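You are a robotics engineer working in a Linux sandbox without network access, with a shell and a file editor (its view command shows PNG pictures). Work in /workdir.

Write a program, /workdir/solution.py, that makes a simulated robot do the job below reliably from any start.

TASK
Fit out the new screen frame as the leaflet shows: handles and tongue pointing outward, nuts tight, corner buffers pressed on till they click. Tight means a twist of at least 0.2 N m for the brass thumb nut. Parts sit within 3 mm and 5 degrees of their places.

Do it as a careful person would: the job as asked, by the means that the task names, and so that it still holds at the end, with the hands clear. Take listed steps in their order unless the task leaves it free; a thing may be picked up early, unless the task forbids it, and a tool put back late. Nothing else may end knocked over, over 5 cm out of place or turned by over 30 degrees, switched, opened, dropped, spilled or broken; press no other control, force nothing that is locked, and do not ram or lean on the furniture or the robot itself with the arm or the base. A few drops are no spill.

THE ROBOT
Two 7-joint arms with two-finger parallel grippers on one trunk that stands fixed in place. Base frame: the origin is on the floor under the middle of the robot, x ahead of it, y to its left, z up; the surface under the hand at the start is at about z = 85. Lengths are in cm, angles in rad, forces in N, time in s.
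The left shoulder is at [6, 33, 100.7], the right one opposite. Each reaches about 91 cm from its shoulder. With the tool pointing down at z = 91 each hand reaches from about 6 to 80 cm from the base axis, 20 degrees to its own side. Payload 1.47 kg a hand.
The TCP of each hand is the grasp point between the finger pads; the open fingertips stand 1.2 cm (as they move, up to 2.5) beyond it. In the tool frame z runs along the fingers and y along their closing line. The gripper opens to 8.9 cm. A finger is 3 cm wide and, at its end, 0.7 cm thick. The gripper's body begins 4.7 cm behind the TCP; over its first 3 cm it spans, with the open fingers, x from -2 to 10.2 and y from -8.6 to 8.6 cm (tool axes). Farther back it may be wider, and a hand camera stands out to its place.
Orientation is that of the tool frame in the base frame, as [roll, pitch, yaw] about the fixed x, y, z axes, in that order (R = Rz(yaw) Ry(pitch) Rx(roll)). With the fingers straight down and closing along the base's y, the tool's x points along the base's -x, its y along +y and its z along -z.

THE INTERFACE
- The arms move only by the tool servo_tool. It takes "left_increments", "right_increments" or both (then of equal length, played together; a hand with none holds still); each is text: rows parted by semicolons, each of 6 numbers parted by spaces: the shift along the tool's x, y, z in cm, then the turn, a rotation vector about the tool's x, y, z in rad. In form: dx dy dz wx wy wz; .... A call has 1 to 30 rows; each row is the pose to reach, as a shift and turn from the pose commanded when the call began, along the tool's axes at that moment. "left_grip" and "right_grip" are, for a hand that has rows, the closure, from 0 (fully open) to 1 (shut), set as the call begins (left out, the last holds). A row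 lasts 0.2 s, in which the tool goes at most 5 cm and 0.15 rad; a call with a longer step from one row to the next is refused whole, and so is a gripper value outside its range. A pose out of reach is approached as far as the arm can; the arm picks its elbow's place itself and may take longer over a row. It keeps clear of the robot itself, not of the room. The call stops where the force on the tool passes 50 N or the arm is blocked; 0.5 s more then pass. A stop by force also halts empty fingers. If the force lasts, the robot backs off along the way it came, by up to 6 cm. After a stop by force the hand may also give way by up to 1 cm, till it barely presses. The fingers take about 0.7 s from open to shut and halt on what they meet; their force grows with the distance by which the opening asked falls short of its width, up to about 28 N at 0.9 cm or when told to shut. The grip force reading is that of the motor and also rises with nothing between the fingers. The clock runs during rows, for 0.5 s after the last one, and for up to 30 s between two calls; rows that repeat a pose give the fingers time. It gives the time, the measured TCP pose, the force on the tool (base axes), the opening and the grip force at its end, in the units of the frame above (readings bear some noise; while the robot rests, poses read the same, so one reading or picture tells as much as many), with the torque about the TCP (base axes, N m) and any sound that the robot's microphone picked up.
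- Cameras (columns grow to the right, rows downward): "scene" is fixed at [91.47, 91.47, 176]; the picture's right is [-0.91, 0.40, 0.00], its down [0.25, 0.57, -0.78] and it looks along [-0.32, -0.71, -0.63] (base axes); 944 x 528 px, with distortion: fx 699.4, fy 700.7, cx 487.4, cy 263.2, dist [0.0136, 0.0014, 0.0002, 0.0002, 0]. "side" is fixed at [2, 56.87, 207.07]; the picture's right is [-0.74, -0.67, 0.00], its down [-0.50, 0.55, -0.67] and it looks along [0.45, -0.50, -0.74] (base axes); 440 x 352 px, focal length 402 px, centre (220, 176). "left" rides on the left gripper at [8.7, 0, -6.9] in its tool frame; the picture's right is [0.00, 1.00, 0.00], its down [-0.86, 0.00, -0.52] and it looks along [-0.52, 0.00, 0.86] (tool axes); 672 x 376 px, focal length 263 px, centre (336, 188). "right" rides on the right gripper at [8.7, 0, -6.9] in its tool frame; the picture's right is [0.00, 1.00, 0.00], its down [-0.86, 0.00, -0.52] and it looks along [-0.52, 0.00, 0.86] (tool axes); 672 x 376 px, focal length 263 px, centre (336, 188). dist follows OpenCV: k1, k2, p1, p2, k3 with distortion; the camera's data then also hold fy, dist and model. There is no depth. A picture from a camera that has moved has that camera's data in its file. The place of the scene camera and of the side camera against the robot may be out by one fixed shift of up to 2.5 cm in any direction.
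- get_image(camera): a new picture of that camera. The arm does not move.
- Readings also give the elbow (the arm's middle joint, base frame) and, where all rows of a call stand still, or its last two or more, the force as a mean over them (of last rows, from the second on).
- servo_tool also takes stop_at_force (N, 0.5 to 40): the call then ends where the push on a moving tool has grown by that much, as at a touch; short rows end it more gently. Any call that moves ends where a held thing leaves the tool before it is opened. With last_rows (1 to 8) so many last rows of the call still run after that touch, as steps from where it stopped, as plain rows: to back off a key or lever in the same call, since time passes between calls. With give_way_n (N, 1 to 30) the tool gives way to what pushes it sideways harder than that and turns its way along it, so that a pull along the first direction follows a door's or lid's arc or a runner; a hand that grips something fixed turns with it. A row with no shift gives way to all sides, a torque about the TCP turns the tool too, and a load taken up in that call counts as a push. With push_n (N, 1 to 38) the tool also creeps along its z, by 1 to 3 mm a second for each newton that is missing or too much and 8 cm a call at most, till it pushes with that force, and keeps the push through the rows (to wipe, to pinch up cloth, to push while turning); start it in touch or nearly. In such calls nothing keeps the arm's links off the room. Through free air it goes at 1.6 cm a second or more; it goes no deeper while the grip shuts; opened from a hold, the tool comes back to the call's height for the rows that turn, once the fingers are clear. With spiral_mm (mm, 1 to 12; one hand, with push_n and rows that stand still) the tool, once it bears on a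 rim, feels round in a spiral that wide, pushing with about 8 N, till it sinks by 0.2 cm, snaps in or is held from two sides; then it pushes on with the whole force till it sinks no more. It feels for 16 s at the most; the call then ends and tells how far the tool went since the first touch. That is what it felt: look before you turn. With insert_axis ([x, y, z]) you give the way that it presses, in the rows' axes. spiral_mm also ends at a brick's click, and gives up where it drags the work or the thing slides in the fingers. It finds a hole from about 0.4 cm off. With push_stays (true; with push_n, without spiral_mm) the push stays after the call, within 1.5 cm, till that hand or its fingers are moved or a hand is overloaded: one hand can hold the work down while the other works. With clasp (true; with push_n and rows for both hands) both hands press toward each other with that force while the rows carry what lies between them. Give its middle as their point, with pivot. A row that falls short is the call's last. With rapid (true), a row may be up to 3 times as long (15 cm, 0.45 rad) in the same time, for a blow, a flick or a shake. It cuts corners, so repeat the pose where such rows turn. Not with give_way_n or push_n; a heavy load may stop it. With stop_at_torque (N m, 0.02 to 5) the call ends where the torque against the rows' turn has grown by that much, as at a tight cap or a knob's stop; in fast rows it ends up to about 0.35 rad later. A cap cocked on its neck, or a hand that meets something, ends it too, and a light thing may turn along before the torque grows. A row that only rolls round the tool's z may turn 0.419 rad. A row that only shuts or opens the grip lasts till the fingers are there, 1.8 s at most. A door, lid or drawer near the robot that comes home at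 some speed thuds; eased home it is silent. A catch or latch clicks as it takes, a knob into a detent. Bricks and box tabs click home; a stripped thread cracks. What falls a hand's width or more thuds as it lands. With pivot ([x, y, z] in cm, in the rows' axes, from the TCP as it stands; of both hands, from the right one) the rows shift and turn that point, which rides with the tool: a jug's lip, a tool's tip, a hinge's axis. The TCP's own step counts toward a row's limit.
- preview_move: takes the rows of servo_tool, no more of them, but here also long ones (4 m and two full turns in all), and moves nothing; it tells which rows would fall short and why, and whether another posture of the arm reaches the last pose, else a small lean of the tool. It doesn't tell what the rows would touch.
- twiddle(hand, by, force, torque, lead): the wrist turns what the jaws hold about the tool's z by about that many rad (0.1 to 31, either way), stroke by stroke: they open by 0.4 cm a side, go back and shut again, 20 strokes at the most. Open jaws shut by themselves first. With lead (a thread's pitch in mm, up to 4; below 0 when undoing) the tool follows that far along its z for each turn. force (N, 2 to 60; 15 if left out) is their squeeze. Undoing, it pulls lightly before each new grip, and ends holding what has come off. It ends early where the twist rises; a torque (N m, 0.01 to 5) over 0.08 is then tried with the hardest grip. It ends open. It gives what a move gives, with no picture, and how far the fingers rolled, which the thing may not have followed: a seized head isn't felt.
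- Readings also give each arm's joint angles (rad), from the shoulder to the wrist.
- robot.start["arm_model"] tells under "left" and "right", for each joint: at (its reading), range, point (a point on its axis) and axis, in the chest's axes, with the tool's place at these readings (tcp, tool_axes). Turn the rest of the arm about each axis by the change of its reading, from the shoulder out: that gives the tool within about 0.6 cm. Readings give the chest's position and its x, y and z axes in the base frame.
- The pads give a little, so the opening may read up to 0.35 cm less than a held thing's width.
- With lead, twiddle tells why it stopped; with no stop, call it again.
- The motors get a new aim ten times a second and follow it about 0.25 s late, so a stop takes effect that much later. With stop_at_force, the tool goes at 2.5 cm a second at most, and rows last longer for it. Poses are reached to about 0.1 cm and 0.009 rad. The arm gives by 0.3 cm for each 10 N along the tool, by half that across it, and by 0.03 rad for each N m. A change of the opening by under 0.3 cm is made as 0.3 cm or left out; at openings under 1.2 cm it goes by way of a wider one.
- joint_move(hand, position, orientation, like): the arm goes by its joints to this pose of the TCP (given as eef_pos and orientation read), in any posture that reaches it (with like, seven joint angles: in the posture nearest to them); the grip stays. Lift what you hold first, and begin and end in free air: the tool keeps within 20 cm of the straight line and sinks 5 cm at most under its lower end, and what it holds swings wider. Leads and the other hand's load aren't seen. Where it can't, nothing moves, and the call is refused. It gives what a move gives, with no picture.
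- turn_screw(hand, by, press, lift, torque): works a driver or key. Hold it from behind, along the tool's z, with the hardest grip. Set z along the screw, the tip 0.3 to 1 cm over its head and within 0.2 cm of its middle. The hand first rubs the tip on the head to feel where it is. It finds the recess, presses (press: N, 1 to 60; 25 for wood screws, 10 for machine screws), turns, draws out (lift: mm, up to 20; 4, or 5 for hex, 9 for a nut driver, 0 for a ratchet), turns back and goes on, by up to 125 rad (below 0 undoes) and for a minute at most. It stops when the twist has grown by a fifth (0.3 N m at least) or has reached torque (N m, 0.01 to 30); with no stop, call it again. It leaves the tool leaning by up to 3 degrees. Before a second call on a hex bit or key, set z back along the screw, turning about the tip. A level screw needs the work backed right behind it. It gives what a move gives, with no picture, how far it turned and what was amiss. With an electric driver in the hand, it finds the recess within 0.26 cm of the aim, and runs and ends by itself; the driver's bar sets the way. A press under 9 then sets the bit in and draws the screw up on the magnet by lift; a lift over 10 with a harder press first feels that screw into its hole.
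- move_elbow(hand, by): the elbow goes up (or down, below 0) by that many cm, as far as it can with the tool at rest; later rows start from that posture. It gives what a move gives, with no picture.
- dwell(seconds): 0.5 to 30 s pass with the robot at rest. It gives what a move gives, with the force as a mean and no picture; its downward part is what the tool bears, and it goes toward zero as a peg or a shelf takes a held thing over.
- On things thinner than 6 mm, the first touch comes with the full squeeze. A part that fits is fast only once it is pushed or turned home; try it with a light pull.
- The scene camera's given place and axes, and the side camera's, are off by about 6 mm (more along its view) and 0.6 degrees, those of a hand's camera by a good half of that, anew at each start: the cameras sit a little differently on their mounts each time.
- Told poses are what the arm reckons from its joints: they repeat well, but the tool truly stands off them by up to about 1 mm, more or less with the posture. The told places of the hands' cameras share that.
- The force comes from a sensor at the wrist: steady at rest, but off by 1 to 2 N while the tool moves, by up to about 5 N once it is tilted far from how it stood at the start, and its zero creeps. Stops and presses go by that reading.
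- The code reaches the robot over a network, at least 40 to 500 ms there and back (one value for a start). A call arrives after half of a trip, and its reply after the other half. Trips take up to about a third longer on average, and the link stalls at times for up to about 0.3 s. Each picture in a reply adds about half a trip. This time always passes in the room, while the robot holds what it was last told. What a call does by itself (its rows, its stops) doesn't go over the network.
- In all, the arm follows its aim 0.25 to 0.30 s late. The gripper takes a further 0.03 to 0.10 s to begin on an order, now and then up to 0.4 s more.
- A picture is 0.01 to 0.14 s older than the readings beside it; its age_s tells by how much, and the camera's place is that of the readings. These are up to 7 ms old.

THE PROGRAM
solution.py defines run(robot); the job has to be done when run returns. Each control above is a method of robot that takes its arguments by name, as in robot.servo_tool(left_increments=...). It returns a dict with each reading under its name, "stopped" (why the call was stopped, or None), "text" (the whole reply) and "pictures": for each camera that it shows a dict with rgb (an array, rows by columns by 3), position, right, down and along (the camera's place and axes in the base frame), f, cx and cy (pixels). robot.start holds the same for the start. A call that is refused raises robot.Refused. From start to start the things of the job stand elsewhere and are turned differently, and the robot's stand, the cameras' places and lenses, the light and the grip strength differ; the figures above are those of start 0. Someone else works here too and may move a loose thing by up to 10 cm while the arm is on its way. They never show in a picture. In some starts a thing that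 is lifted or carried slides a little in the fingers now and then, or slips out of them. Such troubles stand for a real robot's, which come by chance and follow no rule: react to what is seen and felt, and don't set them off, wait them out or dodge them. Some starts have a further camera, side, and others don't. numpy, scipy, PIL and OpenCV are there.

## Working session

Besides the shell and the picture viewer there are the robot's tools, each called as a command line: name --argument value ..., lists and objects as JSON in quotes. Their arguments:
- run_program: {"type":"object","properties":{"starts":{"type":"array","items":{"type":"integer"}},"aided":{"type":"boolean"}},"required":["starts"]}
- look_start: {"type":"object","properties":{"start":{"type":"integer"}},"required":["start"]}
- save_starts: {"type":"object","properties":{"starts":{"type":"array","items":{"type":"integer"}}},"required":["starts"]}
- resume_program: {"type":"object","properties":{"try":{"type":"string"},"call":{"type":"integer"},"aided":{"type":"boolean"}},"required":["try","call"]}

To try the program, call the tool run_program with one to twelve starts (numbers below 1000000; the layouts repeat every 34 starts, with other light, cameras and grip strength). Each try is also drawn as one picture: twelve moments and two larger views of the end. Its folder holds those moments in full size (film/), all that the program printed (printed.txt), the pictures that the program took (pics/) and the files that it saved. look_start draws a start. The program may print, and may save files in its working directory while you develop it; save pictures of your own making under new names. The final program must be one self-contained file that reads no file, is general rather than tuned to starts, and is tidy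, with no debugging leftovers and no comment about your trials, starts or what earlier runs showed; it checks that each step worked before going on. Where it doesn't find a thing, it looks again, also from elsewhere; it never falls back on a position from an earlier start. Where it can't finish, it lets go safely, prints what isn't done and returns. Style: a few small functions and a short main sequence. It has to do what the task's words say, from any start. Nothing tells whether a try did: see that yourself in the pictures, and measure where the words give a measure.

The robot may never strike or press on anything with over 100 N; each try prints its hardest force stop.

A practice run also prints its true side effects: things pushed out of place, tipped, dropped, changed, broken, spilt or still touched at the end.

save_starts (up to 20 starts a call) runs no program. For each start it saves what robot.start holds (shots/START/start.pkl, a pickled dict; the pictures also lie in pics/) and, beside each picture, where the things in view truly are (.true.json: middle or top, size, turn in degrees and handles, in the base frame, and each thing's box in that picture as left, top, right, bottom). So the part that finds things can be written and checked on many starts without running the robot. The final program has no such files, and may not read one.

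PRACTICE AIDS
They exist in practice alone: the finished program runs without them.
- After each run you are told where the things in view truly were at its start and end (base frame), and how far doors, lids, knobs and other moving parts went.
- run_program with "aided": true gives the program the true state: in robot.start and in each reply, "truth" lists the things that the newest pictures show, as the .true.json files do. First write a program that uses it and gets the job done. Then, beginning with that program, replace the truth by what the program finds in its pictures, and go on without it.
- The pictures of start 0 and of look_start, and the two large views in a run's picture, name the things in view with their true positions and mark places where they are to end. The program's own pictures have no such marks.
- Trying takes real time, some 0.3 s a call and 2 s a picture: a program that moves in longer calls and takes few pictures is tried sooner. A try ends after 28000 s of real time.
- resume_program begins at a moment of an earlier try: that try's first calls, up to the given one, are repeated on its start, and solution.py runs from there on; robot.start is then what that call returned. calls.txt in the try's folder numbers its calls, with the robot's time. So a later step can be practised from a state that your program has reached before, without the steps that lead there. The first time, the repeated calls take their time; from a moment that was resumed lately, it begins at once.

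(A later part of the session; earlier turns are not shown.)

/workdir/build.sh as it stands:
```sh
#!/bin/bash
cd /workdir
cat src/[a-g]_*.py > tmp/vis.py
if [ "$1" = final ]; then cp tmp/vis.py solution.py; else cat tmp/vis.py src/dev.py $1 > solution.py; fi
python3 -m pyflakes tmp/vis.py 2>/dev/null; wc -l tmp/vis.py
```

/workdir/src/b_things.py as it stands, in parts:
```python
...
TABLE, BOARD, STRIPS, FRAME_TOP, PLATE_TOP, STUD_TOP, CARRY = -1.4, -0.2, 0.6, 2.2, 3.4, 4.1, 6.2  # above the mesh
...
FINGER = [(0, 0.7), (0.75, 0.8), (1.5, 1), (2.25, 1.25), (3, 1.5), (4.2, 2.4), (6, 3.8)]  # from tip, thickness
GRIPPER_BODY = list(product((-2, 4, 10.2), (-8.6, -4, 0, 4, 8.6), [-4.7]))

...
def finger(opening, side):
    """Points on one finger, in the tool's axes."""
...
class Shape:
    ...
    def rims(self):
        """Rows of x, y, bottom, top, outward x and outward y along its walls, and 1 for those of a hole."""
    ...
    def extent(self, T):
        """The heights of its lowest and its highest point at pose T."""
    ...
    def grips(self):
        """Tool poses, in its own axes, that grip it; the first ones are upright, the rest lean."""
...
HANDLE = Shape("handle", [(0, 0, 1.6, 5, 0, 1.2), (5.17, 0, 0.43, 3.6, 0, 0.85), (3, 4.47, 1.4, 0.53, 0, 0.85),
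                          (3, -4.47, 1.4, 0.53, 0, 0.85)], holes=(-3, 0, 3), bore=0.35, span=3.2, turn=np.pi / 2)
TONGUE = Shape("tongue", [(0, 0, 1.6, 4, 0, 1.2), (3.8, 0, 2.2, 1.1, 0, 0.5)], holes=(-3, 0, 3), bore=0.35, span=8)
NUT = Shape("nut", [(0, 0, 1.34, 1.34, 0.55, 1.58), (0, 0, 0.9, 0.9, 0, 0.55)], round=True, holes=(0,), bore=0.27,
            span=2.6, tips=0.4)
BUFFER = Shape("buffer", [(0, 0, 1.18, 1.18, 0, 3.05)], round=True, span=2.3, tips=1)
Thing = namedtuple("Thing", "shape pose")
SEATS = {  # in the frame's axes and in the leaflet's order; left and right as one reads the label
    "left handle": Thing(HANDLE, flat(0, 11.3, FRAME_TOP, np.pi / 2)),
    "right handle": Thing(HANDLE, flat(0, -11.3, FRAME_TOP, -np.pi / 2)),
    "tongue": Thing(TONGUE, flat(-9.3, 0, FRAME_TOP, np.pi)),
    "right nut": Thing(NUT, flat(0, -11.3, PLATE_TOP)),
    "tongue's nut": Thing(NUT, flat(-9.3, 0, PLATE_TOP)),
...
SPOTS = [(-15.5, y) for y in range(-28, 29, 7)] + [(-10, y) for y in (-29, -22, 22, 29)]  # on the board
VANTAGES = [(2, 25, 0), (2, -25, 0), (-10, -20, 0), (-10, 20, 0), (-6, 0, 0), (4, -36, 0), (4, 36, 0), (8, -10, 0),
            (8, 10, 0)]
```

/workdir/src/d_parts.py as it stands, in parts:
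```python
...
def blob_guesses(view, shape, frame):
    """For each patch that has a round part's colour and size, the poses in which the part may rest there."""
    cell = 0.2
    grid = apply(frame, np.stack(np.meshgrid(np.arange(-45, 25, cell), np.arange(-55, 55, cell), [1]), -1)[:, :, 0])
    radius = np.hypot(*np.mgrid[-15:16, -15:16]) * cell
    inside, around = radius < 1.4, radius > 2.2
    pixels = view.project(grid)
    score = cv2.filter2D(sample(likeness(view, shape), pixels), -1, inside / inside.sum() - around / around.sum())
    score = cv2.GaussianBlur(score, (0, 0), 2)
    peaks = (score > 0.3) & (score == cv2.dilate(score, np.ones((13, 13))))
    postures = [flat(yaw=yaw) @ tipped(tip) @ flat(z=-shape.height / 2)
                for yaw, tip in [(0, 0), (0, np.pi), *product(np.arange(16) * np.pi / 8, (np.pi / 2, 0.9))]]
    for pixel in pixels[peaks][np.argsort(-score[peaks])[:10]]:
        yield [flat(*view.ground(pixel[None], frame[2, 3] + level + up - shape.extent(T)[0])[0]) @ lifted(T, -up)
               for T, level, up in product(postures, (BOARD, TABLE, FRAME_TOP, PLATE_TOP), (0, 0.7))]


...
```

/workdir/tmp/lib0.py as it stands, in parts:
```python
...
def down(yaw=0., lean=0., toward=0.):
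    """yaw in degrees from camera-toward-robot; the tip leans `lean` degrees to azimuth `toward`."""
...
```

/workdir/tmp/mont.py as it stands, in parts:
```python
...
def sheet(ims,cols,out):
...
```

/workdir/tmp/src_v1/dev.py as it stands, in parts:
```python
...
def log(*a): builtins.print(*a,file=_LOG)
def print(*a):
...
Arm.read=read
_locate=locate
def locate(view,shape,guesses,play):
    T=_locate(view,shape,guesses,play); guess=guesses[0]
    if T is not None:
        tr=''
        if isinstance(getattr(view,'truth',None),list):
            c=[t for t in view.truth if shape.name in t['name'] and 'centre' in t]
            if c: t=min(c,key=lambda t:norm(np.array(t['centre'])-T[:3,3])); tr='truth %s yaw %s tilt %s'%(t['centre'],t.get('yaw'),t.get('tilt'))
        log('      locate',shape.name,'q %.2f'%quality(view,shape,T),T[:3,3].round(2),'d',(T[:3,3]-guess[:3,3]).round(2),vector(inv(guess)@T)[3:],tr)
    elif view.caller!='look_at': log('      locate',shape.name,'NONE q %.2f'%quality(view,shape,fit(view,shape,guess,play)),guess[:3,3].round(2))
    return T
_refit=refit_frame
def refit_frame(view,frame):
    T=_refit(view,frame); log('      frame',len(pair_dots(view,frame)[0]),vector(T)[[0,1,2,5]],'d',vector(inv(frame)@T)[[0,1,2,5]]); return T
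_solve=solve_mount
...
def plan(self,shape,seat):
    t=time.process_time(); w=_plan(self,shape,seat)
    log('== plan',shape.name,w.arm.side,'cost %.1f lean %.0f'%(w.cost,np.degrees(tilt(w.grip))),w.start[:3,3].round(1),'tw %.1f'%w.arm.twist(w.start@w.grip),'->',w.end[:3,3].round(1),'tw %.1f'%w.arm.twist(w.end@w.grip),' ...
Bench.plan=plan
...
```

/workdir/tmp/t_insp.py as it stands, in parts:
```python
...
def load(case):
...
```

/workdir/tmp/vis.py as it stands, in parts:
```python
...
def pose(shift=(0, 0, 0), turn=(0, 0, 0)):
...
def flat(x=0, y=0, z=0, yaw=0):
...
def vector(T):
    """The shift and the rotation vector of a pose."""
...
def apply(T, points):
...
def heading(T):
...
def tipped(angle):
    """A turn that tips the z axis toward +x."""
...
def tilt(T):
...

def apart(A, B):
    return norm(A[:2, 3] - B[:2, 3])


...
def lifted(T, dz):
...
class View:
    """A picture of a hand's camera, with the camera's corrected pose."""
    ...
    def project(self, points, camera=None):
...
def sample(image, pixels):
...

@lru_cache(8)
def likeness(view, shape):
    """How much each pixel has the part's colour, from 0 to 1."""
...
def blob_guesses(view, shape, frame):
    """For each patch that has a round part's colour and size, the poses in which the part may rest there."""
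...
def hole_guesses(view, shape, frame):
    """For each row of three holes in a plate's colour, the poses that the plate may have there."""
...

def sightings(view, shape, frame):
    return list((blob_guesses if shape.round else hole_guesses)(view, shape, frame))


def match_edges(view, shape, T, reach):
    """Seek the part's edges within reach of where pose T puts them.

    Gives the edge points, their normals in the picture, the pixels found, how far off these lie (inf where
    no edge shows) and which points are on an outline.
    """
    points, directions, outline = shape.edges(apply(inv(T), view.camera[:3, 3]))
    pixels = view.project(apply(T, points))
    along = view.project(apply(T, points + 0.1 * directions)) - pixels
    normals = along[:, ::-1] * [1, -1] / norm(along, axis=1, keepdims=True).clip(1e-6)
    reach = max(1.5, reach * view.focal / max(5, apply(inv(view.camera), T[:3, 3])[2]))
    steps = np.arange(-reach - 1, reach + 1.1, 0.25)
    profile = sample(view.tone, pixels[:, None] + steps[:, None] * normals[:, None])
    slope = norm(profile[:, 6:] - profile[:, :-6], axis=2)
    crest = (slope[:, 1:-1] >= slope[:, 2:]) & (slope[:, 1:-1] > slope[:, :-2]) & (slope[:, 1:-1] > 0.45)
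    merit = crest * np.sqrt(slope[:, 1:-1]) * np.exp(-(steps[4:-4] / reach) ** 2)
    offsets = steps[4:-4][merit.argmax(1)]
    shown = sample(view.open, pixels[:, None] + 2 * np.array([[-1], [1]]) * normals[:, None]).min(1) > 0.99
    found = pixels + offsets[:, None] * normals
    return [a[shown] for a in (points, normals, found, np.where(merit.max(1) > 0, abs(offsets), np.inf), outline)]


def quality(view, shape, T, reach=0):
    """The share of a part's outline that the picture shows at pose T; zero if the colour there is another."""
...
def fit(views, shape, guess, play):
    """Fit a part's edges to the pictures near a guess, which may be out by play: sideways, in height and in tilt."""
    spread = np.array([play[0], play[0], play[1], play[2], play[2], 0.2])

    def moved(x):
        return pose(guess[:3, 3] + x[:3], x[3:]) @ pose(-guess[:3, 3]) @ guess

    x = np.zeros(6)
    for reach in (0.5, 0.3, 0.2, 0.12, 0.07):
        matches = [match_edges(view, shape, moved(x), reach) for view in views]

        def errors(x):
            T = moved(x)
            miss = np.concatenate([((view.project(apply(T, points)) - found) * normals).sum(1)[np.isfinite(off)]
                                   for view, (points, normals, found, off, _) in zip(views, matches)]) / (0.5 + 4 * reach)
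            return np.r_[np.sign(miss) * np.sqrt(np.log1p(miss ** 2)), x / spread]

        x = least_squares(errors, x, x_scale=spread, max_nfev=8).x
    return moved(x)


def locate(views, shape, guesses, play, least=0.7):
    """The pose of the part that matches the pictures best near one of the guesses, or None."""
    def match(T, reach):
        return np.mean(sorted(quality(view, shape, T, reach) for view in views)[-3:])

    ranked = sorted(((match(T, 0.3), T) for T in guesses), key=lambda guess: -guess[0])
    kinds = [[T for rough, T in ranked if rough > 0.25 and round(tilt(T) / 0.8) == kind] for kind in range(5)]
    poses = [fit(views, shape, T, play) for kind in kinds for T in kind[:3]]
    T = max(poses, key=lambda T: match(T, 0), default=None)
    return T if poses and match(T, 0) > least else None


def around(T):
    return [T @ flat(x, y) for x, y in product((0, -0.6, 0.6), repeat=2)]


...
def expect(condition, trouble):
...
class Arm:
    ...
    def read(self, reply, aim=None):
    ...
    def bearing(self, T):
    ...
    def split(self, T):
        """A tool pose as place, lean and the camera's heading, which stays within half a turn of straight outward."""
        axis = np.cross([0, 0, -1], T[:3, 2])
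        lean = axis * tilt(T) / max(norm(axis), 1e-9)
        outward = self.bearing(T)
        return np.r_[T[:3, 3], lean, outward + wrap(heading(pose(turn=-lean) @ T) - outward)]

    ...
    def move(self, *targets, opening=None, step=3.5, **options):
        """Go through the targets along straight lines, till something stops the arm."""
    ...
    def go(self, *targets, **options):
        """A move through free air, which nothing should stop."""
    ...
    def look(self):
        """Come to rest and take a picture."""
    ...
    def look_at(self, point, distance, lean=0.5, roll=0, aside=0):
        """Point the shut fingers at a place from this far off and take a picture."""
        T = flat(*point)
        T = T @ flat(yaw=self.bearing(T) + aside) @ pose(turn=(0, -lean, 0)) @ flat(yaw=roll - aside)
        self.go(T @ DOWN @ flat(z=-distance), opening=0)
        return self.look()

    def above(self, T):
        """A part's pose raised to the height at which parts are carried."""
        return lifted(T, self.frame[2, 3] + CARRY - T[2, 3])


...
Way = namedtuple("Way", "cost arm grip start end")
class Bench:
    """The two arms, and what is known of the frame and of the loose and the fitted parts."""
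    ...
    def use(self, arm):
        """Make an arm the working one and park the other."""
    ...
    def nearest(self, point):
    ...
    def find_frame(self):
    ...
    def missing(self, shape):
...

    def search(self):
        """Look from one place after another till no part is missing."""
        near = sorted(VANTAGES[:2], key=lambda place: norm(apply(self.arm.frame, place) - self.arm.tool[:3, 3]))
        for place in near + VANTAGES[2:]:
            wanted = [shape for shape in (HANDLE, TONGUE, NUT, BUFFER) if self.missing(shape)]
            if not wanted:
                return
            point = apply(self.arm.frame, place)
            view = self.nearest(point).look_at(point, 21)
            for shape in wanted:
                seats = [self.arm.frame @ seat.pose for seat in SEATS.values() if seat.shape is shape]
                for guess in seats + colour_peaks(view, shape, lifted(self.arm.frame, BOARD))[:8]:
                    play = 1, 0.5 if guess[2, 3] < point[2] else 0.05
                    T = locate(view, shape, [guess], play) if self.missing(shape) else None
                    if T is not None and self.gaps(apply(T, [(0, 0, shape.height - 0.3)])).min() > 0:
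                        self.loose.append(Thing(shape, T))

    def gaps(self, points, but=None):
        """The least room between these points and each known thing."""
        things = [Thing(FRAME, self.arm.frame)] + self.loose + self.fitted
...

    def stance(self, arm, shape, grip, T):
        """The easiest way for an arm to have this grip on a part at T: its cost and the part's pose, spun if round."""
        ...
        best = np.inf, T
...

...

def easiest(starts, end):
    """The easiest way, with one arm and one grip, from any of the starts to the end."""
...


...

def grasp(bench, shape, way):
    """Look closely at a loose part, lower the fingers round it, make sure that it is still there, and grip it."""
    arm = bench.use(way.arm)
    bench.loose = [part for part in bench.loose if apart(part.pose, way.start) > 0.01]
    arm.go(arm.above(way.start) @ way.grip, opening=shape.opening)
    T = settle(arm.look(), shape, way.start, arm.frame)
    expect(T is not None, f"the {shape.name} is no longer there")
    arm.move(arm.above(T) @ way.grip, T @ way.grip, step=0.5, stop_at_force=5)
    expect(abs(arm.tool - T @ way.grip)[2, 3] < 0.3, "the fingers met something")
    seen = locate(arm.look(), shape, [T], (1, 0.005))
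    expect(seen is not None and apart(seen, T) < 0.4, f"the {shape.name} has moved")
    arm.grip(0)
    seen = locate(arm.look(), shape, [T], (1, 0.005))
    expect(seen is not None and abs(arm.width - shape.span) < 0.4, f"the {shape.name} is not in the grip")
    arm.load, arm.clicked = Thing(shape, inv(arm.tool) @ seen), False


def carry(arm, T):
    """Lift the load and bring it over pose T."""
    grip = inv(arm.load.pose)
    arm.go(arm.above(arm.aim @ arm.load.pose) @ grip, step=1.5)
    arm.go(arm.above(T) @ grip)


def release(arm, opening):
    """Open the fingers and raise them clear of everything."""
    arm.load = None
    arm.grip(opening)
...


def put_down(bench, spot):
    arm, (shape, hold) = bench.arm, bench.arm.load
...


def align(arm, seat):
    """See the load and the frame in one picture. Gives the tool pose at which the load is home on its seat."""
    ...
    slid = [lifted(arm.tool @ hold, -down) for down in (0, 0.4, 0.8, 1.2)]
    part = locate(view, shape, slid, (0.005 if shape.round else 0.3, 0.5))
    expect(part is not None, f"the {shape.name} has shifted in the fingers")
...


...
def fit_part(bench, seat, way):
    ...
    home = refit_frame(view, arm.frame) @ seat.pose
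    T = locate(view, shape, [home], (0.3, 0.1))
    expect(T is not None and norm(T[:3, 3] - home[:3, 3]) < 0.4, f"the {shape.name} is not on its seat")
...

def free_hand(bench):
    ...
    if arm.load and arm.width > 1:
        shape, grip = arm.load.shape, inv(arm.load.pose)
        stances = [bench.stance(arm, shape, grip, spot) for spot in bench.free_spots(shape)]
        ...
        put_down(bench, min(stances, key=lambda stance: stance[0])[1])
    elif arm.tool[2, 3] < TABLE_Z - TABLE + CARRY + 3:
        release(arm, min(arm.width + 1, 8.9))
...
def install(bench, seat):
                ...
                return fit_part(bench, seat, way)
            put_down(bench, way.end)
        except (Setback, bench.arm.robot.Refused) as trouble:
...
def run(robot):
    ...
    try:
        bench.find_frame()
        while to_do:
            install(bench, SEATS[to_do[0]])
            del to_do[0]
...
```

```bash
cd /workdir; python3 - <<'E'
def edit(p,*pairs):
    s=open(p).read()
    for a,b in pairs:
        if isinstance(a,tuple):
            i=s.index(a[0]); j=s.index(a[1],i) if a[1] else len(s); s=s[:i]+b+s[j:]
        else:
            assert s.count(a)==1,(p,a,s.count(a)); s=s.replace(a,b)
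    open(p,'w').write(s)
edit('src/a_geometry.py',("""def apart(A, B):""",'''def slant(tool):
    """How far the fingers are from pointing straight down."""
    return np.pi - tilt(tool)


def apart(A, B):'''))
edit('src/d_parts.py',
(("def sightings","def match_edges"),'''def sightings(view, shape, frame):
    """For each thing in the picture that may be such a part, the poses that it may have."""
    if shape.round:
        return list(blob_guesses(view, shape, frame))
    return [[frame @ T] for other, T in SEATS.values() if other is shape] + list(hole_guesses(view, shape, frame))


'''),
(("def around",None),'''def locate_on_board(view, shape, guesses, frame):
    """Locate a part, taking it that it stands upright on the board."""
    tops = [(view.project(apply(T, [(0, 0, shape.height)])), heading(T)) for T in guesses if tilt(T) < 0.3]
    level = [flat(*view.ground(pixel, frame[2, 3] + BOARD + shape.height)[0], yaw) for pixel, yaw in tops]
    return locate([view], shape, [lifted(T, -shape.height) for T in level], SLID)


def socket_contrast(views, T):
    """How uneven the middle of a buffer's underside looks: its socket shows there, while its top is plain."""
    patch = apply(T, np.dstack([*np.mgrid[-4:5, -4:5] / 8, np.zeros((9, 9))]))
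    eyes = [apply(inv(T), view.camera[:3, 3]) for view in views]
    return np.mean([sample(view.tone, view.project(patch)).mean(2).std()
                    for view, eye in zip(views, eyes) if eye[2] < -0.2 * norm(eye)] or [0.3])
'''),
("def locate(views, shape, guesses, play, least=0.7):","def locate(views, shape, guesses, play, least=0.65):"),
("\n@lru_cache(8)","""
SLID, ANYHOW = (1, 0.005, 0.005), (1, 1, 0.15)  # how far a guess may be out: sideways, in height and in tilt


@lru_cache(8)"""),
("near a guess, which may be out by play: sideways, in height and in tilt.","near a guess, which may be out by play."),
)
edit('src/e_arm.py',
("axis * tilt(T)","axis * slant(T)"),
("""        T = T @ flat(yaw=self.bearing(T) + aside) @ pose(turn=(0, -lean, 0)) @ flat(yaw=roll - aside)
        self.go(""","""        T = T @ flat(yaw=self.bearing(T) + aside) @ tipped(-lean) @ flat(yaw=roll - aside)
        self.move("""),
(("    def above",None),'''    def above(self, shape, T):
        """A part's pose raised to the height at which parts are carried."""
        return lifted(T, self.frame[2, 3] + CARRY - shape.extent(T)[0])

'''))
edit('src/f_bench.py',
(("    def search","    def gaps"),'''    def search(self, closely=True):
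        """Look from one place after another till no part is missing; closely, first where the hand is."""
        here = apply(inv(self.arm.frame), self.arm.tool[:3, 3]) * [1, 1, 0]
        for place in [here] * closely + sorted(VANTAGES[:2], key=lambda place: norm(place - here)) + VANTAGES[2:]:
            wanted = [shape for shape in (HANDLE, TONGUE, NUT, BUFFER) if self.missing(shape)]
            if not wanted:
                return
            point = apply(self.arm.frame, place)
            view = self.nearest(point).look_at(point, 21)
            for shape in wanted:
                for guesses in sightings(view, shape, self.arm.frame):
                    self.consider(view, shape, guesses, closely)

    def consider(self, view, shape, guesses, closely):
        """Add a sighting to the loose parts if it proves to be a missing one."""
        known = [T for other, T in self.loose + self.fitted if other is shape]
        if not self.missing(shape) or any(norm((A - B)[:3, 3]) < 1.5 for A, B in product(guesses, known)):
            return
        if closely:
            T = locate([view], shape, guesses, ANYHOW, 0.55)
            T = None if T is None else self.inspect(shape, T)
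        else:
            T = locate_on_board(view, shape, guesses, self.arm.frame)
        if T is not None and self.gaps(apply(T, [(0.7, 0, 0.9)])).min() > 0:
            self.loose.append(Thing(shape, T))

    def inspect(self, shape, rough):
        """Look at a part from four sides. Gives its pose, however it lies, or None."""
        point = np.r_[apply(rough, (0, 0, shape.height / 2))[:2], self.arm.frame[2, 3] + 1.5]
        arm = self.nearest(point)
        lean = np.clip((norm((point - arm.shoulder)[:2]) - 62) / 25, 0, 0.6)
        views = [arm.look_at(point, 9.5, lean, roll) for roll in (-2.4, -0.8, 0.8, 2.4)]
        guesses = [T for view in views for group in sightings(view, shape, arm.frame) for T in group]
        T = locate(views, shape, [rough] + [T for T in guesses if norm(T[:2, 3] - point[:2]) < 3], ANYHOW, 0.7)
        if T is not None and shape is BUFFER:
            T = max(T, T @ flat(z=shape.height) @ tipped(np.pi), key=lambda T: socket_contrast(views, T))
        return T if T is None or tilt(T) > 0.07 else flat(*T[:3, 3], heading(T))

'''),
(("    def stance(","def easiest"),'''    def stance(self, arm, shape, grip, T, but=None):
        """The easiest way for an arm to have this grip on a part at T: its cost and the part's pose, spun if round."""
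        hand = np.vstack([finger(shape.opening, 1), finger(shape.opening, -1), GRIPPER_BODY])
        ground, rise = min(shape.extent(T)[0], arm.frame[2, 3] + BOARD), (arm.above(shape, T) - T)[2, 3]
        best = np.inf, T
        for spin in np.arange(24 if shape.round else 1) * np.pi / 12:
            spun = T @ flat(yaw=spin)
            tool = spun @ grip
            stretch, twist = arm.stretch(lifted(tool, rise)), arm.twist(tool)
            cost = 0.3 * max(0, stretch - 58, 42 - stretch) + 0.3 * twist ** 2 + 2 * slant(tool)
            if stretch < 64.3 and abs(twist) < 2.95 and slant(tool) < STEEPEST + 0.1 and cost < best[0]:
                points = apply(tool, hand)
                gaps = self.gaps(points, but)
                cost += 6 * np.maximum(0.8 - gaps, 0).sum() + 30 * (min(*gaps, *points[:, 2] - ground) < 0.05)
                best = min(best, (cost, spun), key=lambda stance: stance[0])
        return best

    def stances(self, shape, T, but=None, upright=False):
        return [(arm, grip, *self.stance(arm, shape, grip, T, but)) if slant(grip) < 0.01 or not upright
                else (arm, grip, np.inf, T) for arm in self.arms for grip in shape.grips]

    def free_spots(self, shape):
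        """Poses on the board at which a part can be put down."""
        spots = [self.arm.frame @ flat(x, y, BOARD, quarter * np.pi / 2) for x, y in SPOTS for quarter in range(4)]
        return [T for T in spots if self.gaps(apply(T, shape.rims[:, :3])).min() > 1.5]

    def landing(self, arm, shape, grip):
        """Where an arm with this grip can put a part down, as nearly upright as the wrist allows."""
        turn = grip @ tipped(-max(0, slant(grip) - STEEPEST) * np.sign(grip[2, 0] + 0.6)) @ inv(grip)
        turn = lifted(turn, -shape.extent(turn)[0])
        stances = [self.stance(arm, shape, grip, spot @ turn) for spot in self.free_spots(shape)]
        cost, T = min(stances, key=lambda stance: stance[0], default=(np.inf, None))
        expect(cost < np.inf, "there is no room on the board")
        return T

    def plan_tipping(self, shape, T):
        """The easiest way to take a toppled part from above and put it down more upright."""
        (low, high), ways = shape.extent(T), []
        place = *apply(T, (0, 0, 1.8))[:2], max(low + 0.3, high - 4.5) - shape.tips
        for arm, yaw, lean in product(self.arms, np.arange(72) * np.pi / 36, (-0.5, -0.25, 0, 0.25, 0.5)):
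            grip = inv(T) @ shape.tool(flat(*place, yaw), lean)
            if grip[2, 0] > -0.6 and (abs(grip[2, 1]) < 0.1 if shape.round
                                      else abs(grip[:3, 1] @ shape.grips[0][:3, 1]) > 0.995):
                cost, start = self.stance(arm, shape, grip, T, T)
                left = np.arctan2(grip[2, 0], -grip[2, 2]) % (2 * np.pi)
                ways.append(Way(cost + 15 * left + 20 * abs(grip[2, 1]), arm, grip, start, None))
        way = min(ways, key=lambda way: way.cost, default=None)
        expect(way and way.cost < np.inf, f"the toppled {shape.name} is out of reach")
        return way._replace(end=self.landing(way.arm, shape, way.grip))

    def plan(self, shape, seat):
        """The easiest way for a loose part to its seat or, where there is none, to a spot from which there is one."""
        parts = [part.pose for part in self.loose if part.shape is shape]
        expect(parts, f"no loose {shape.name} is to be seen")
        parts = [T for T in parts if (abs(inv(self.arm.frame) @ T)[:2, 3] < (17, 19)).all()] or parts
        if all(tilt(T) > 0.8 for T in parts):
            return self.plan_tipping(shape, parts[0])
        starts = [self.stances(shape, T, T) for T in parts if tilt(T) <= 0.8]
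        end = self.stances(shape, seat, parts[0], upright=shape is NUT)
        way = easiest(starts, end)
        if way.cost > 30:
            for spot in self.free_spots(shape)[::4 if shape.round else 1]:
                via = self.stances(shape, spot)
                there = easiest(starts, via)
                way = min(way, there._replace(cost=there.cost + easiest([via], end).cost + 8), key=lambda w: w.cost)
        expect(way.cost < np.inf, f"no {shape.name} is within reach")
        return way


'''))
edit('src/b_things.py',("GRIPPER_BODY =","STEEPEST = 1.1  # the most that the fingers lean\nGRIPPER_BODY ="))
edit('src/g_steps.py',
(("def grasp","def release"),'''def grasp(bench, shape, way):
    """Look closely at a loose part, lower the fingers round it, make sure that it is still there, and grip it."""
    arm = bench.use(way.arm)
    bench.loose = [part for part in bench.loose if apart(part.pose, way.start) > 0.01]
    arm.go(arm.above(shape, way.start) @ way.grip, opening=shape.opening)
    T = locate([arm.look()], shape, [flat(x, y) @ way.start for x, y in product((0, -0.5, 0.5), repeat=2)], SLID, 0.6)
    expect(T is not None, f"the {shape.name} is no longer there")
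    tool = T @ way.grip
    clear = pose(2.5 * ((0, 0, 1) - tool[:3, 1] * tool[2, 1])) @ tool
    arm.move(arm.above(shape, T) @ way.grip, clear, tool, step=0.5, stop_at_force=5)
    expect(abs(arm.tool - tool)[2, 3] < 0.3, "the fingers met something")
    seen = locate([arm.look()], shape, [T], SLID, 0.55)
    expect(seen is not None and apart(seen, T) < 0.4, f"the {shape.name} has moved")
    arm.grip(0)
    seen = locate([arm.look()], shape, [T], SLID, 0.55)
    expect(seen is not None and abs(arm.width - shape.span) < 0.4, f"the {shape.name} is not in the grip")
    arm.load, arm.clicked = Thing(shape, inv(arm.tool) @ seen), False


def carry(arm, T):
    """Lift the load and bring it over pose T."""
    shape, hold = arm.load
    arm.go(arm.above(shape, arm.aim @ hold) @ inv(hold), step=1.5)
    arm.go(arm.above(shape, T) @ inv(hold))


'''),
(("def put_down","def align"),'''def put_down(arm, spot):
    shape, hold = arm.load
    carry(arm, spot)
    arm.move(lifted(spot, -0.6) @ inv(hold), step=0.4, stop_at_force=4)
    release(arm, shape.opening)


'''),
("locate(view, shape, slid, (0.005 if shape.round else 0.3, 0.5))","locate([view], shape, slid, (0.005, 0.5, 0.01) if shape.round else (0.3, 0.5, 0.12))"),
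("locate(view, shape, [home], (0.3, 0.1))","locate([view], shape, [home], (0.3, 0.1, 0.02))"),
(("        shape, grip = arm.load.shape","    elif arm.tool"),"        put_down(arm, bench.landing(arm, arm.load.shape, inv(arm.load.pose)))\n"),
("put_down(bench, way.end)","put_down(way.arm, way.end)"),
("        bench.find_frame()\n","        bench.find_frame()\n        bench.search(closely=False)\n"),
)
edit('src/dev.py',
(("_locate=locate","_refit="),'''_locate=locate
def locate(views,shape,guesses,play,least=0.65):
    t0=time.process_time(); T=_locate(views,shape,guesses,play,least); view=views[0]
    if T is not None:
        tr=''; guess=guesses[0]
        if isinstance(getattr(view,'truth',None),list):
            c=[t for v in views for t in v.truth if shape.name in t['name'] and 'centre' in t]
            if c: t=min(c,key=lambda t:norm(np.array(t['centre'])-T[:3,3])); tr='truth %s yaw %s tilt %s'%(t['centre'],t.get('yaw'),t.get('tilt'))
        log('      locate',shape.name,'q',np.array([quality(v,shape,T) for v in views]).round(2),T[:3,3].round(2),'tilt %.0f'%np.degrees(tilt(T)),'d',(T[:3,3]-guess[:3,3]).round(2),vector(inv(guess)@T)[3:],tr,'cpu %.1f'%(time.process_time()-t0))
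    elif view.caller!='look_at' or len(views)>1:
        U=_locate(views,shape,guesses,play,0)
        log('      locate',shape.name,'NONE q',U is not None and np.array([quality(v,shape,U) for v in views]).round(2),guesses[0][:3,3].round(2))
    return T
'''),
("np.degrees(tilt(w.grip)))","np.degrees(slant(w.grip)))"),
("w.start[:3,3].round(1),'tw","w.start[:3,3].round(1),'tilt %.0f sl %.0f'%(np.degrees(tilt(w.start)),np.degrees(slant(w.start@w.grip))),'tw"),
)
E
./build.sh; cat > tmp/t_quick.py <<'E'
import sys,glob,pickle,time; sys.path.insert(0,'tmp')
import vis as S, numpy as np
from multiprocessing import Pool
MID={S.HANDLE:(2,0,0.6),S.TONGUE:(2.2,0,0.6),S.NUT:(0,0,0.8),S.BUFFER:(0,0,1.6)}
def job(d):
    fs=sorted(glob.glob(d+'/v*.pkl')); far=[]
    for f in fs:
        if 'look_at' not in f: break
        p=pickle.load(open(f,'rb'))
        if p['frame'] is not None and p['tool'][2,3]>103: far.append(p)
    B=S.Bench.__new__(S.Bench); B.loose=[];B.fitted=[]; B.arm=type('A',(),{})(); t0=time.time(); out=[]; truth=[]
    for p in far:
        v=S.View(p['pic'],p['mount'],p['tool'],p['w']); B.arm.frame=p['frame']; truth+=[t for t in p['truth'] or [] if 'centre' in t]
        for sh in MID:
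            for g in S.sightings(v,sh,p['frame']):
                n=len(B.loose); B.consider(v,sh,g,False)
                if len(B.loose)>n:
                    T=B.loose[-1].pose; e=min([np.linalg.norm(np.array(t['centre'])-S.apply(T,MID[sh])) for t in truth if sh.name in t['name']] or [9])
                    out.append('%s%.2f/%.2f'%(sh.name[0],S.quality(v,sh,T),e))
    return '%s %d %2d %.0fs %s'%(d[5:],len(far),len(B.loose),time.time()-t0,' '.join(out))
with Pool(2) as p:
    for s in p.map(job,sorted(glob.glob('runs/019*')+glob.glob('runs/02[01]*')),1): print(s)
E
python3 tmp/t_quick.py
```

```text
876 tmp/vis.py
019_start14 0  0 0s 
019_start24 0  0 0s 
019_start25 0  0 0s 
019_start26 0  0 0s 
019_start27 0  0 0s 
019_start28 0  0 0s 
019_start29 0  0 0s 
019_start30 0  0 0s 
019_start31 0  0 0s 
019_start32 0  0 0s 
020_start14 2  9 4s h0.78/0.86 h0.78/0.90 t0.95/0.09 n0.97/0.04 n0.99/0.06 n0.97/0.11 b1.00/0.12 b1.00/0.07 b0.99/0.04
021_start34 2  9 3s h0.77/0.86 h0.81/0.86 t0.85/0.18 n0.95/0.19 n0.94/0.15 n0.99/0.15 b1.00/0.18 b1.00/0.14 b1.00/0.14
021_start35 2  9 4s h0.77/0.92 h0.78/0.94 t0.86/0.18 n0.98/0.10 n0.94/0.10 n0.90/0.15 b1.00/0.11 b1.00/0.05 b1.00/0.09
021_start36 2  8 4s h0.71/0.81 h0.71/0.83 n0.86/0.12 n0.93/0.09 n0.88/0.10 b0.99/0.08 b1.00/0.05 b1.00/0.08
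021_start37 2  7 4s t0.80/0.11 n0.98/0.11 n0.92/0.12 n0.92/0.09 b1.00/0.10 b1.00/0.13 b1.00/0.11
021_start38 2  9 4s h0.69/0.92 h0.71/0.95 t0.96/0.13 n0.96/0.11 n0.99/0.09 n0.96/0.08 b1.00/0.08 b1.00/0.09 b1.00/0.07
021_start39 2  7 4s t0.75/0.08 n0.89/0.09 n0.98/0.09 n0.90/0.10 b1.00/0.13 b1.00/0.11 b0.98/0.10
021_start40 2  9 4s h0.79/0.79 h0.81/0.78 t0.93/0.14 n0.98/0.11 n0.96/0.11 n0.95/0.14 b1.00/0.15 b1.00/0.12 b1.00/0.11
021_start41 2  9 4s h0.68/0.87 h0.71/0.87 t0.95/0.12 n0.95/0.10 n0.99/0.10 n0.97/0.08 b1.00/0.07 b1.00/0.08 b1.00/0.09
021_start42 2  9 3s h0.68/0.89 h0.71/0.91 t0.74/0.09 n0.88/0.06 n0.98/0.07 n0.91/0.10 b1.00/0.10 b1.00/0.06 b0.98/0.06
021_start43 2  8 3s h0.72/0.85 h0.75/0.87 n0.85/0.13 n0.87/0.11 n0.95/0.12 b1.00/0.11 b0.99/0.12 b1.00/0.11
021_start44 2  7 3s t0.70/0.14 n0.90/0.15 n0.97/0.13 n0.88/0.12 b1.00/0.12 b0.99/0.16 b1.00/0.14
021_start45 2  9 4s h0.71/0.90 h0.71/0.94 t0.96/0.17 n0.97/0.18 n0.98/0.17 n0.97/0.18 b1.00/0.18 b1.00/0.19 b0.99/0.17
```

```bash
cd /workdir; cat > tmp/t.py <<'E'
import sys,glob,pickle,time; sys.path.insert(0,'tmp')
import vis as S, numpy as np, cv2, mont
np.set_printoptions(precision=2,suppress=True,linewidth=200)
ims=[]
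for d,k in (('021_start37',0),('021_start39',0),('021_start36',1),('021_start43',1)):
    far=[p for p in (pickle.load(open(f,'rb')) for f in sorted(glob.glob('runs/'+d+'/v*look_at.pkl'))) if p['frame'] is not None and p['tool'][2,3]>103]
    p=far[k]; v=S.View(p['pic'],p['mount'],p['tool'],p['w']); im=p['pic']['rgb'][:,:,::-1].copy()
    print(d,[(t['name'],t['centre']) for t in p['truth'] if 'buffer' in t['name']])
    for sh in (S.HANDLE,S.TONGUE,S.BUFFER):
        for g in S.sightings(v,sh,p['frame']):
            if len(g)>1:
                u=[T for T in g if S.tilt(T)<0.3]
                print(' ',sh.name,g[0][:3,3],len(u),[round(float(S.heading(T)),2) for T in u][:3])
                cv2.circle(im,tuple(v.project([g[0][:3,3]])[0].astype(int).tolist()),3,(0,0,255),-1)
    ims.append(im)
mont.sheet(ims,2,'tmp/m.png')
E
python3 tmp/t.py
```

```text
021_start37 [('corner buffer', [61.0, 34.5, 87.8]), ('corner buffer', [61.0, -19.0, 87.8]), ('corner buffer', [61.0, -25.0, 87.8]), ('corner buffer', [61.0, -31.0, 87.8])]
  handle [76.62 21.79 88.13] 0 []
  handle [73.89 24.29 87.38] 6 [1.57, 1.58, 1.56]
  handle [73.65 34.3  87.82] 6 [1.59, 1.61, 1.58]
  buffer [55.08 42.97 86.23] 8 [0.0, 0.0, 0.0]
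  buffer [46.57 45.31 86.23] 8 [0.0, 0.0, 0.0]
  buffer [53.12 37.83 86.23] 8 [0.0, 0.0, 0.0]
  buffer [71.11 37.7  86.23] 8 [0.0, 0.0, 0.0]
  buffer [75.85 37.72 86.23] 8 [0.0, 0.0, 0.0]
  buffer [47.3  10.14 86.23] 8 [0.0, 0.0, 0.0]
  buffer [65.38 37.68 86.23] 8 [0.0, 0.0, 0.0]
  buffer [48.54 -5.47 86.23] 8 [0.0, 0.0, 0.0]
  buffer [41.39  5.57 86.23] 8 [0.0, 0.0, 0.0]
  buffer [80.84 26.47 86.23] 8 [0.0, 0.0, 0.0]
021_start39 [('corner buffer', [61.0, 34.5, 87.8]), ('corner buffer', [61.0, -19.0, 87.8]), ('corner buffer', [61.0, -25.0, 87.8]), ('corner buffer', [61.0, -31.0, 87.8])]
  handle [78.1  32.43 85.65] 0 []
  handle [73.86 24.28 87.39] 6 [1.56, 1.57, 1.56]
  handle [73.88 34.48 87.34] 6 [1.58, 1.58, 1.57]
  buffer [55.19 43.03 86.23] 8 [0.0, 0.0, 0.0]
  buffer [40.97 12.58 86.23] 8 [0.0, 0.0, 0.0]
  buffer [40.78  6.25 86.23] 8 [0.0, 0.0, 0.0]
  buffer [48.5  -7.19 86.23] 8 [0.0, 0.0, 0.0]
  buffer [75.16 37.71 86.23] 8 [0.0, 0.0, 0.0]
  buffer [44.91 45.   86.23] 8 [0.0, 0.0, 0.0]
  buffer [53.22 37.89 86.23] 8 [0.0, 0.0, 0.0]
  buffer [47.11 10.21 86.23] 8 [0.0, 0.0, 0.0]
  buffer [45.49 53.5  86.23] 8 [0.0, 0.0, 0.0]
  buffer [68.24 37.7  86.23] 8 [0.0, 0.0, 0.0]
021_start36 [('corner buffer', [61.0, 34.5, 87.8]), ('corner buffer', [61.0, -19.0, 87.8]), ('corner buffer', [61.0, -25.0, 87.8]), ('corner buffer', [61.0, -31.0, 87.8])]
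  tongue [ 78.05 -24.91  86.3 ] 6 [-3.14, -3.14, 3.14]
  buffer [ 60.94 -31.09  86.24] 8 [0.0, 0.0, 0.0]
  buffer [ 60.88 -18.84  86.24] 8 [0.0, 0.0, 0.0]
  buffer [47.51  6.78 86.24] 8 [0.0, 0.0, 0.0]
  buffer [ 60.91 -24.97  86.24] 8 [0.0, 0.0, 0.0]
  buffer [40.2   5.56 86.24] 8 [0.0, 0.0, 0.0]
  buffer [ 48.79 -12.38  86.24] 8 [0.0, 0.0, 0.0]
  buffer [40.82  1.02 86.24] 8 [0.0, 0.0, 0.0]
  buffer [41.24 -3.92 86.24] 8 [0.0, 0.0, 0.0]
  buffer [ 47.17 -44.2   86.24] 8 [0.0, 0.0, 0.0]
  buffer [41.85 -8.46 86.24] 8 [0.0, 0.0, 0.0]
021_start43 [('corner buffer', [61.0, 34.5, 87.8]), ('corner buffer', [61.0, -19.0, 87.8]), ('corner buffer', [61.0, -25.0, 87.8]), ('corner buffer', [61.0, -31.0, 87.8])]
  tongue [ 78.05 -25.04  86.28] 6 [3.13, 3.14, 3.13]
  buffer [47.55  6.6  86.31] 8 [0.0, 0.0, 0.0]
  buffer [ 60.98 -18.89  86.31] 8 [0.0, 0.0, 0.0]
  buffer [ 60.98 -31.14  86.31] 8 [0.0, 0.0, 0.0]
  buffer [40.24  5.82 86.31] 8 [0.0, 0.0, 0.0]
  buffer [ 60.98 -25.02  86.31] 8 [0.0, 0.0, 0.0]
  buffer [ 48.54 -12.56  86.31] 8 [0.0, 0.0, 0.0]
  buffer [41.03  1.07 86.31] 8 [0.0, 0.0, 0.0]
  buffer [41.23 -3.67 86.31] 8 [0.0, 0.0, 0.0]
  buffer [ 47.14 -44.18  86.31] 8 [0.0, 0.0, 0.0]
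  buffer [48.93 -0.11 86.31] 8 [0.0, 0.0, 0.0]
```

View /workdir/tmp/m.png

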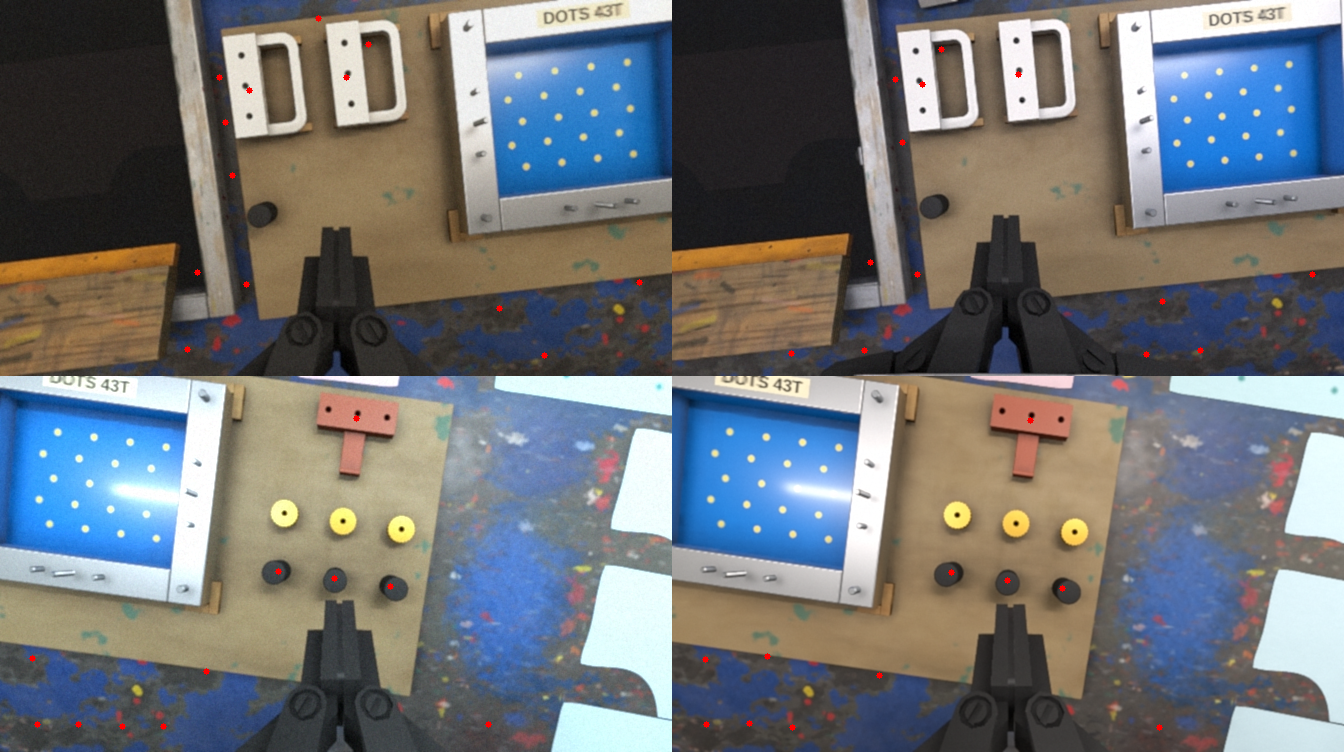

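```bash
cd /workdir; cat > tmp/t_blob.py <<'E'
import sys,glob,pickle,time; sys.path.insert(0,'tmp')
import vis as S, numpy as np, cv2
from vis import *
np.set_printoptions(precision=2,suppress=True,linewidth=200)
def far_views():
    for f in sorted(glob.glob('runs/02[0-2]*/v*look_at.pkl')):
        p=pickle.load(open(f,'rb'))
        if p['frame'] is not None and p['tool'][2,3]>103:
            v=View(p['pic'],p['mount'],p['tool'],p['w']); v.frame=p['frame']; v.truth=[t for t in p['truth'] if 'centre' in t]; v.name=f[5:-12]; yield v
def peaks(view,shape,zs,r0,r1,r2):
    cell=0.2
    grid = apply(view.frame, np.stack(np.meshgrid(np.arange(-45, 25, cell), np.arange(-55, 55, cell), [0]), -1)[:, :, 0])
    radius = np.hypot(*np.mgrid[-15:16, -15:16]) * cell
    inside, around = radius < r0, (radius > r1)&(radius<r2)
    plan=np.min([sample(likeness(view,shape),view.project(grid+(0,0,z*shape.height))) for z in zs],0)
    score = cv2.GaussianBlur(cv2.filter2D(plan, -1, inside / inside.sum() - around / around.sum()), (0, 0), 1)
    pk = (score > 0.2) & (score == cv2.dilate(score, np.ones((13, 13))))
    o=np.argsort(-score[pk]); return view.project(grid[pk][o]+(0,0,shape.height/2)),score[pk][o]
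if __name__=='__main__':
  vs=list(far_views()); print(len(vs))
  for cfg in (((0.4,),1.4,2.2,9),((0.4,),1.2,1.9,2.5),((0.2,0.8),1.2,1.7,2.3),((0.1,0.9),1.1,1.5,2.1),((0.2,0.8),1.1,1.6,2.0)):
    for sh in (NUT,BUFFER):
        ranks=[];sc=[];fa=[]
        for v in vs:
            px,s=peaks(v,sh,*cfg); true=np.zeros(len(s),bool); rr=[]
            for t in v.truth:
                if sh.name in t['name']:
                    c=np.array(t['centre']); q=v.project([c])[0]; d=norm(c-v.camera[:3,3])
                    if d>38 or not(15<q[0]<657 and 15<q[1]<360) or (abs(q[0]-336)<120 and q[1]>215): continue
                    e=norm(px-q,axis=1)*d/v.focal if len(px) else np.array([9])
                    if e.min()<1: true[e.argmin()]=True; rr.append(e.argmin()); sc.append(s[e.argmin()])
                    else: ranks.append(99)
            ranks+=[(~true[:r]).sum() for r in rr]; fa.append((s[~true]>0.35).sum())
        ranks=np.array(ranks); print(cfg,sh.name,len(ranks),'miss',(ranks==99).sum(),'rank>3',((ranks>3)&(ranks<99)).sum(),'>8',((ranks>8)&(ranks<99)).sum(),'score',np.percentile(sc,[2,10,50]),'false',np.mean(fa).round(1))
E
python3 tmp/t_blob.py
```

```text
154
((0.4,), 1.4, 2.2, 9) nut 215 miss 15 rank>3 10 >8 3 score [0.48 0.7  0.89] false 10.3
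((0.4,), 1.4, 2.2, 9) buffer 233 miss 40 rank>3 37 >8 35 score [0.49 0.54 0.78] false 23.3
((0.4,), 1.2, 1.9, 2.5) nut 215 miss 12 rank>3 5 >8 2 score [0.47 0.74 0.94] false 12.3
((0.4,), 1.2, 1.9, 2.5) buffer 233 miss 34 rank>3 18 >8 13 score [0.59 0.73 0.88] false 26.2
((0.2, 0.8), 1.2, 1.7, 2.3) nut 215 miss 12 rank>3 5 >8 2 score [0.39 0.63 0.89] false 10.3
((0.2, 0.8), 1.2, 1.7, 2.3) buffer 233 miss 7 rank>3 26 >8 12 score [0.42 0.54 0.76] false 17.8
((0.1, 0.9), 1.1, 1.5, 2.1) nut 215 miss 12 rank>3 3 >8 2 score [0.34 0.62 0.86] false 10.0
((0.1, 0.9), 1.1, 1.5, 2.1) buffer 233 miss 10 rank>3 27 >8 19 score [0.29 0.52 0.74] false 17.1
((0.2, 0.8), 1.1, 1.6, 2.0) nut 215 miss 10 rank>3 5 >8 4 score [0.35 0.62 0.86] false 10.4
((0.2, 0.8), 1.1, 1.6, 2.0) buffer 233 miss 7 rank>3 19 >8 8 score [0.45 0.56 0.79] false 19.0
```

View /workdir/start0/pics/000_scene.png

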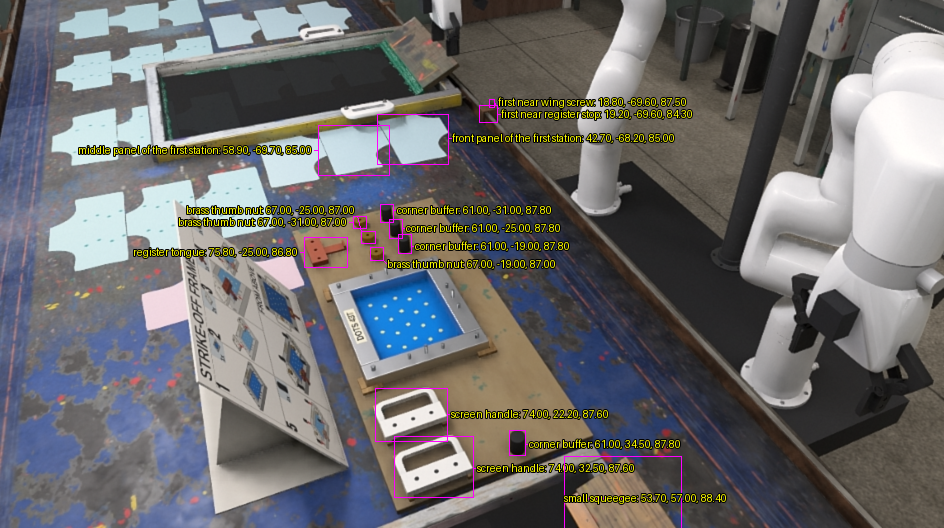

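```bash
cd /workdir; cat > tmp/edit.py <<'E'
def edit(p,*pairs):
    p='/workdir/src/'+p if '/' not in p else p
    s=open(p).read()
    for a,b in pairs:
        if isinstance(a,tuple):
            i=s.index(a[0]); j=s.index(a[1],i) if a[1] else len(s); s=s[:i]+b+s[j:]
        else:
            assert s.count(a)==1,(p,a,s.count(a)); s=s.replace(a,b)
    open(p,'w').write(s)
E
python3 - <<'E'
import sys; sys.path.insert(0,'/workdir/tmp')
from edit import edit
edit('d_parts.py',
(("    cell = 0.2","    postures ="),'''    cell, (left, near), (right, far) = 0.2, *[(0,0)]*2
'''),
("    cell, (left, near), (right, far) = 0.2, *[(0,0)]*2\n",'''    grid = apply(frame, np.mgrid[-45:15:0.2, -46:46:0.2, :1][..., 0].T)
    plan = np.min([sample(likeness(view, shape), view.project(grid + (0, 0, share * shape.height)))
                   for share in (0.2, 0.8)], 0)
    radius = np.hypot(*np.mgrid[-10:11, -10:11]) * 0.2
    inside, around = radius < 1.1, abs(radius - 1.8) < 0.2
    score = cv2.GaussianBlur(cv2.filter2D(plan, -1, inside / inside.sum() - around / around.sum()), (0, 0), 1)
    peaks = (score > 0.35) & (score == cv2.dilate(score, np.ones((13, 13))))
'''),
("    for pixel in pixels[peaks][np.argsort(-score[peaks])[:10]]:","    for pixel in view.project(grid[peaks][np.argsort(-score[peaks])[:10]] + (0, 0, shape.height / 2)):"),
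(("def locate_on_board","def socket_contrast"),""))
E
./build.sh; cat > tmp/t_far.py <<'E'
import sys; sys.path.insert(0,'tmp')
from t_blob import *
from multiprocessing import Pool
MID={HANDLE:(2,0,0.6),TONGUE:(2.2,0,0.6),NUT:(0,0,0.8),BUFFER:(0,0,1.6)}
VS=list(far_views())
VS=[v for i,v in enumerate(VS) if v.name[:3]!='022' and int(v.name[-3:])<14 or i%4==0]
def job(i):
    v=VS[i]; out=[]; t0=time.time()
    for sh in MID:
        for g in sightings(v,sh,v.frame):
            T=locate([v],sh,g,ANYHOW,0.4)
            if T is None: continue
            c=apply(T,MID[sh]); ts=[t for t in v.truth if sh.name in t['name']]
            t=min(ts,key=lambda t:norm(np.array(t['centre'])-c)) if ts else None
            e=norm((np.array(t['centre'])-c)[:2]) if t else 99
            out.append((v.name,sh.name,quality(v,sh,T),e,c,t and t['tilt'],np.degrees(tilt(T))))
    return out,time.time()-t0
with Pool(2) as p: res=p.map(job,range(len(VS)),1)
print(len(VS),'cpu',np.mean([r[1] for r in res]))
R=[x for r in res for x in r[0]]; pickle.dump(R,open('tmp/far.pkl','wb'))
for sh in MID:
    tr=[x for x in R if x[1]==sh.name and x[3]<2.5]; fa=[x for x in R if x[1]==sh.name and x[3]>=2.5]
    print(sh.name,len(tr),'true q',np.percentile([x[2] for x in tr],[0,5,20,50]),'err',np.percentile([x[3] for x in tr],[50,90,100]),'false',len(fa),np.sort([x[2] for x in fa])[::-1][:14])
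E
time python3 tmp/t_far.py
```

```text
868 tmp/vis.pyTraceback (most recent call last):
  File "/workdir/tmp/t_far.py", line 6, in <module>
    VS=[v for i,v in enumerate(VS) if v.name[:3]!='022' and int(v.name[-3:])<14 or i%4==0]
                                                            ~~~^^^^^^^^^^^^^
ValueError: invalid literal for int() with base 10: '0_l'

real	0m1.593s
user	0m1.070s
sys	0m0.640s
```

```bash
cd /workdir; sed -i 's/int(v.name\[-3:\])/int(v.name[-5:-2])/' tmp/t_far.py; time python3 tmp/t_far.py
```

```text
58 cpu 8.782547124500933
handle 59 true q [0.41 0.48 0.71 0.85] err [0.13 1.01 2.42] false 64 [0.83 0.81 0.8  0.8  0.79 0.79 0.78 0.78 0.78 0.77 0.77 0.77 0.76 0.75]
tongue 26 true q [0.68 0.71 0.78 0.86] err [0.21 0.37 0.86] false 1 [0.69]
nut 93 true q [0.45 0.88 0.95 0.98] err [0.22 0.55 2.35] false 247 [0.9  0.88 0.88 0.86 0.85 0.85 0.85 0.85 0.84 0.84 0.83 0.83 0.82 0.82]
buffer 110 true q [0.69 0.94 1.   1.  ] err [0.12 0.33 2.4 ] false 452 [0.8  0.8  0.78 0.78 0.77 0.77 0.76 0.75 0.75 0.75 0.74 0.74 0.74 0.74]
real	4m19.379s
user	8m25.645s
sys	0m0.722s
```

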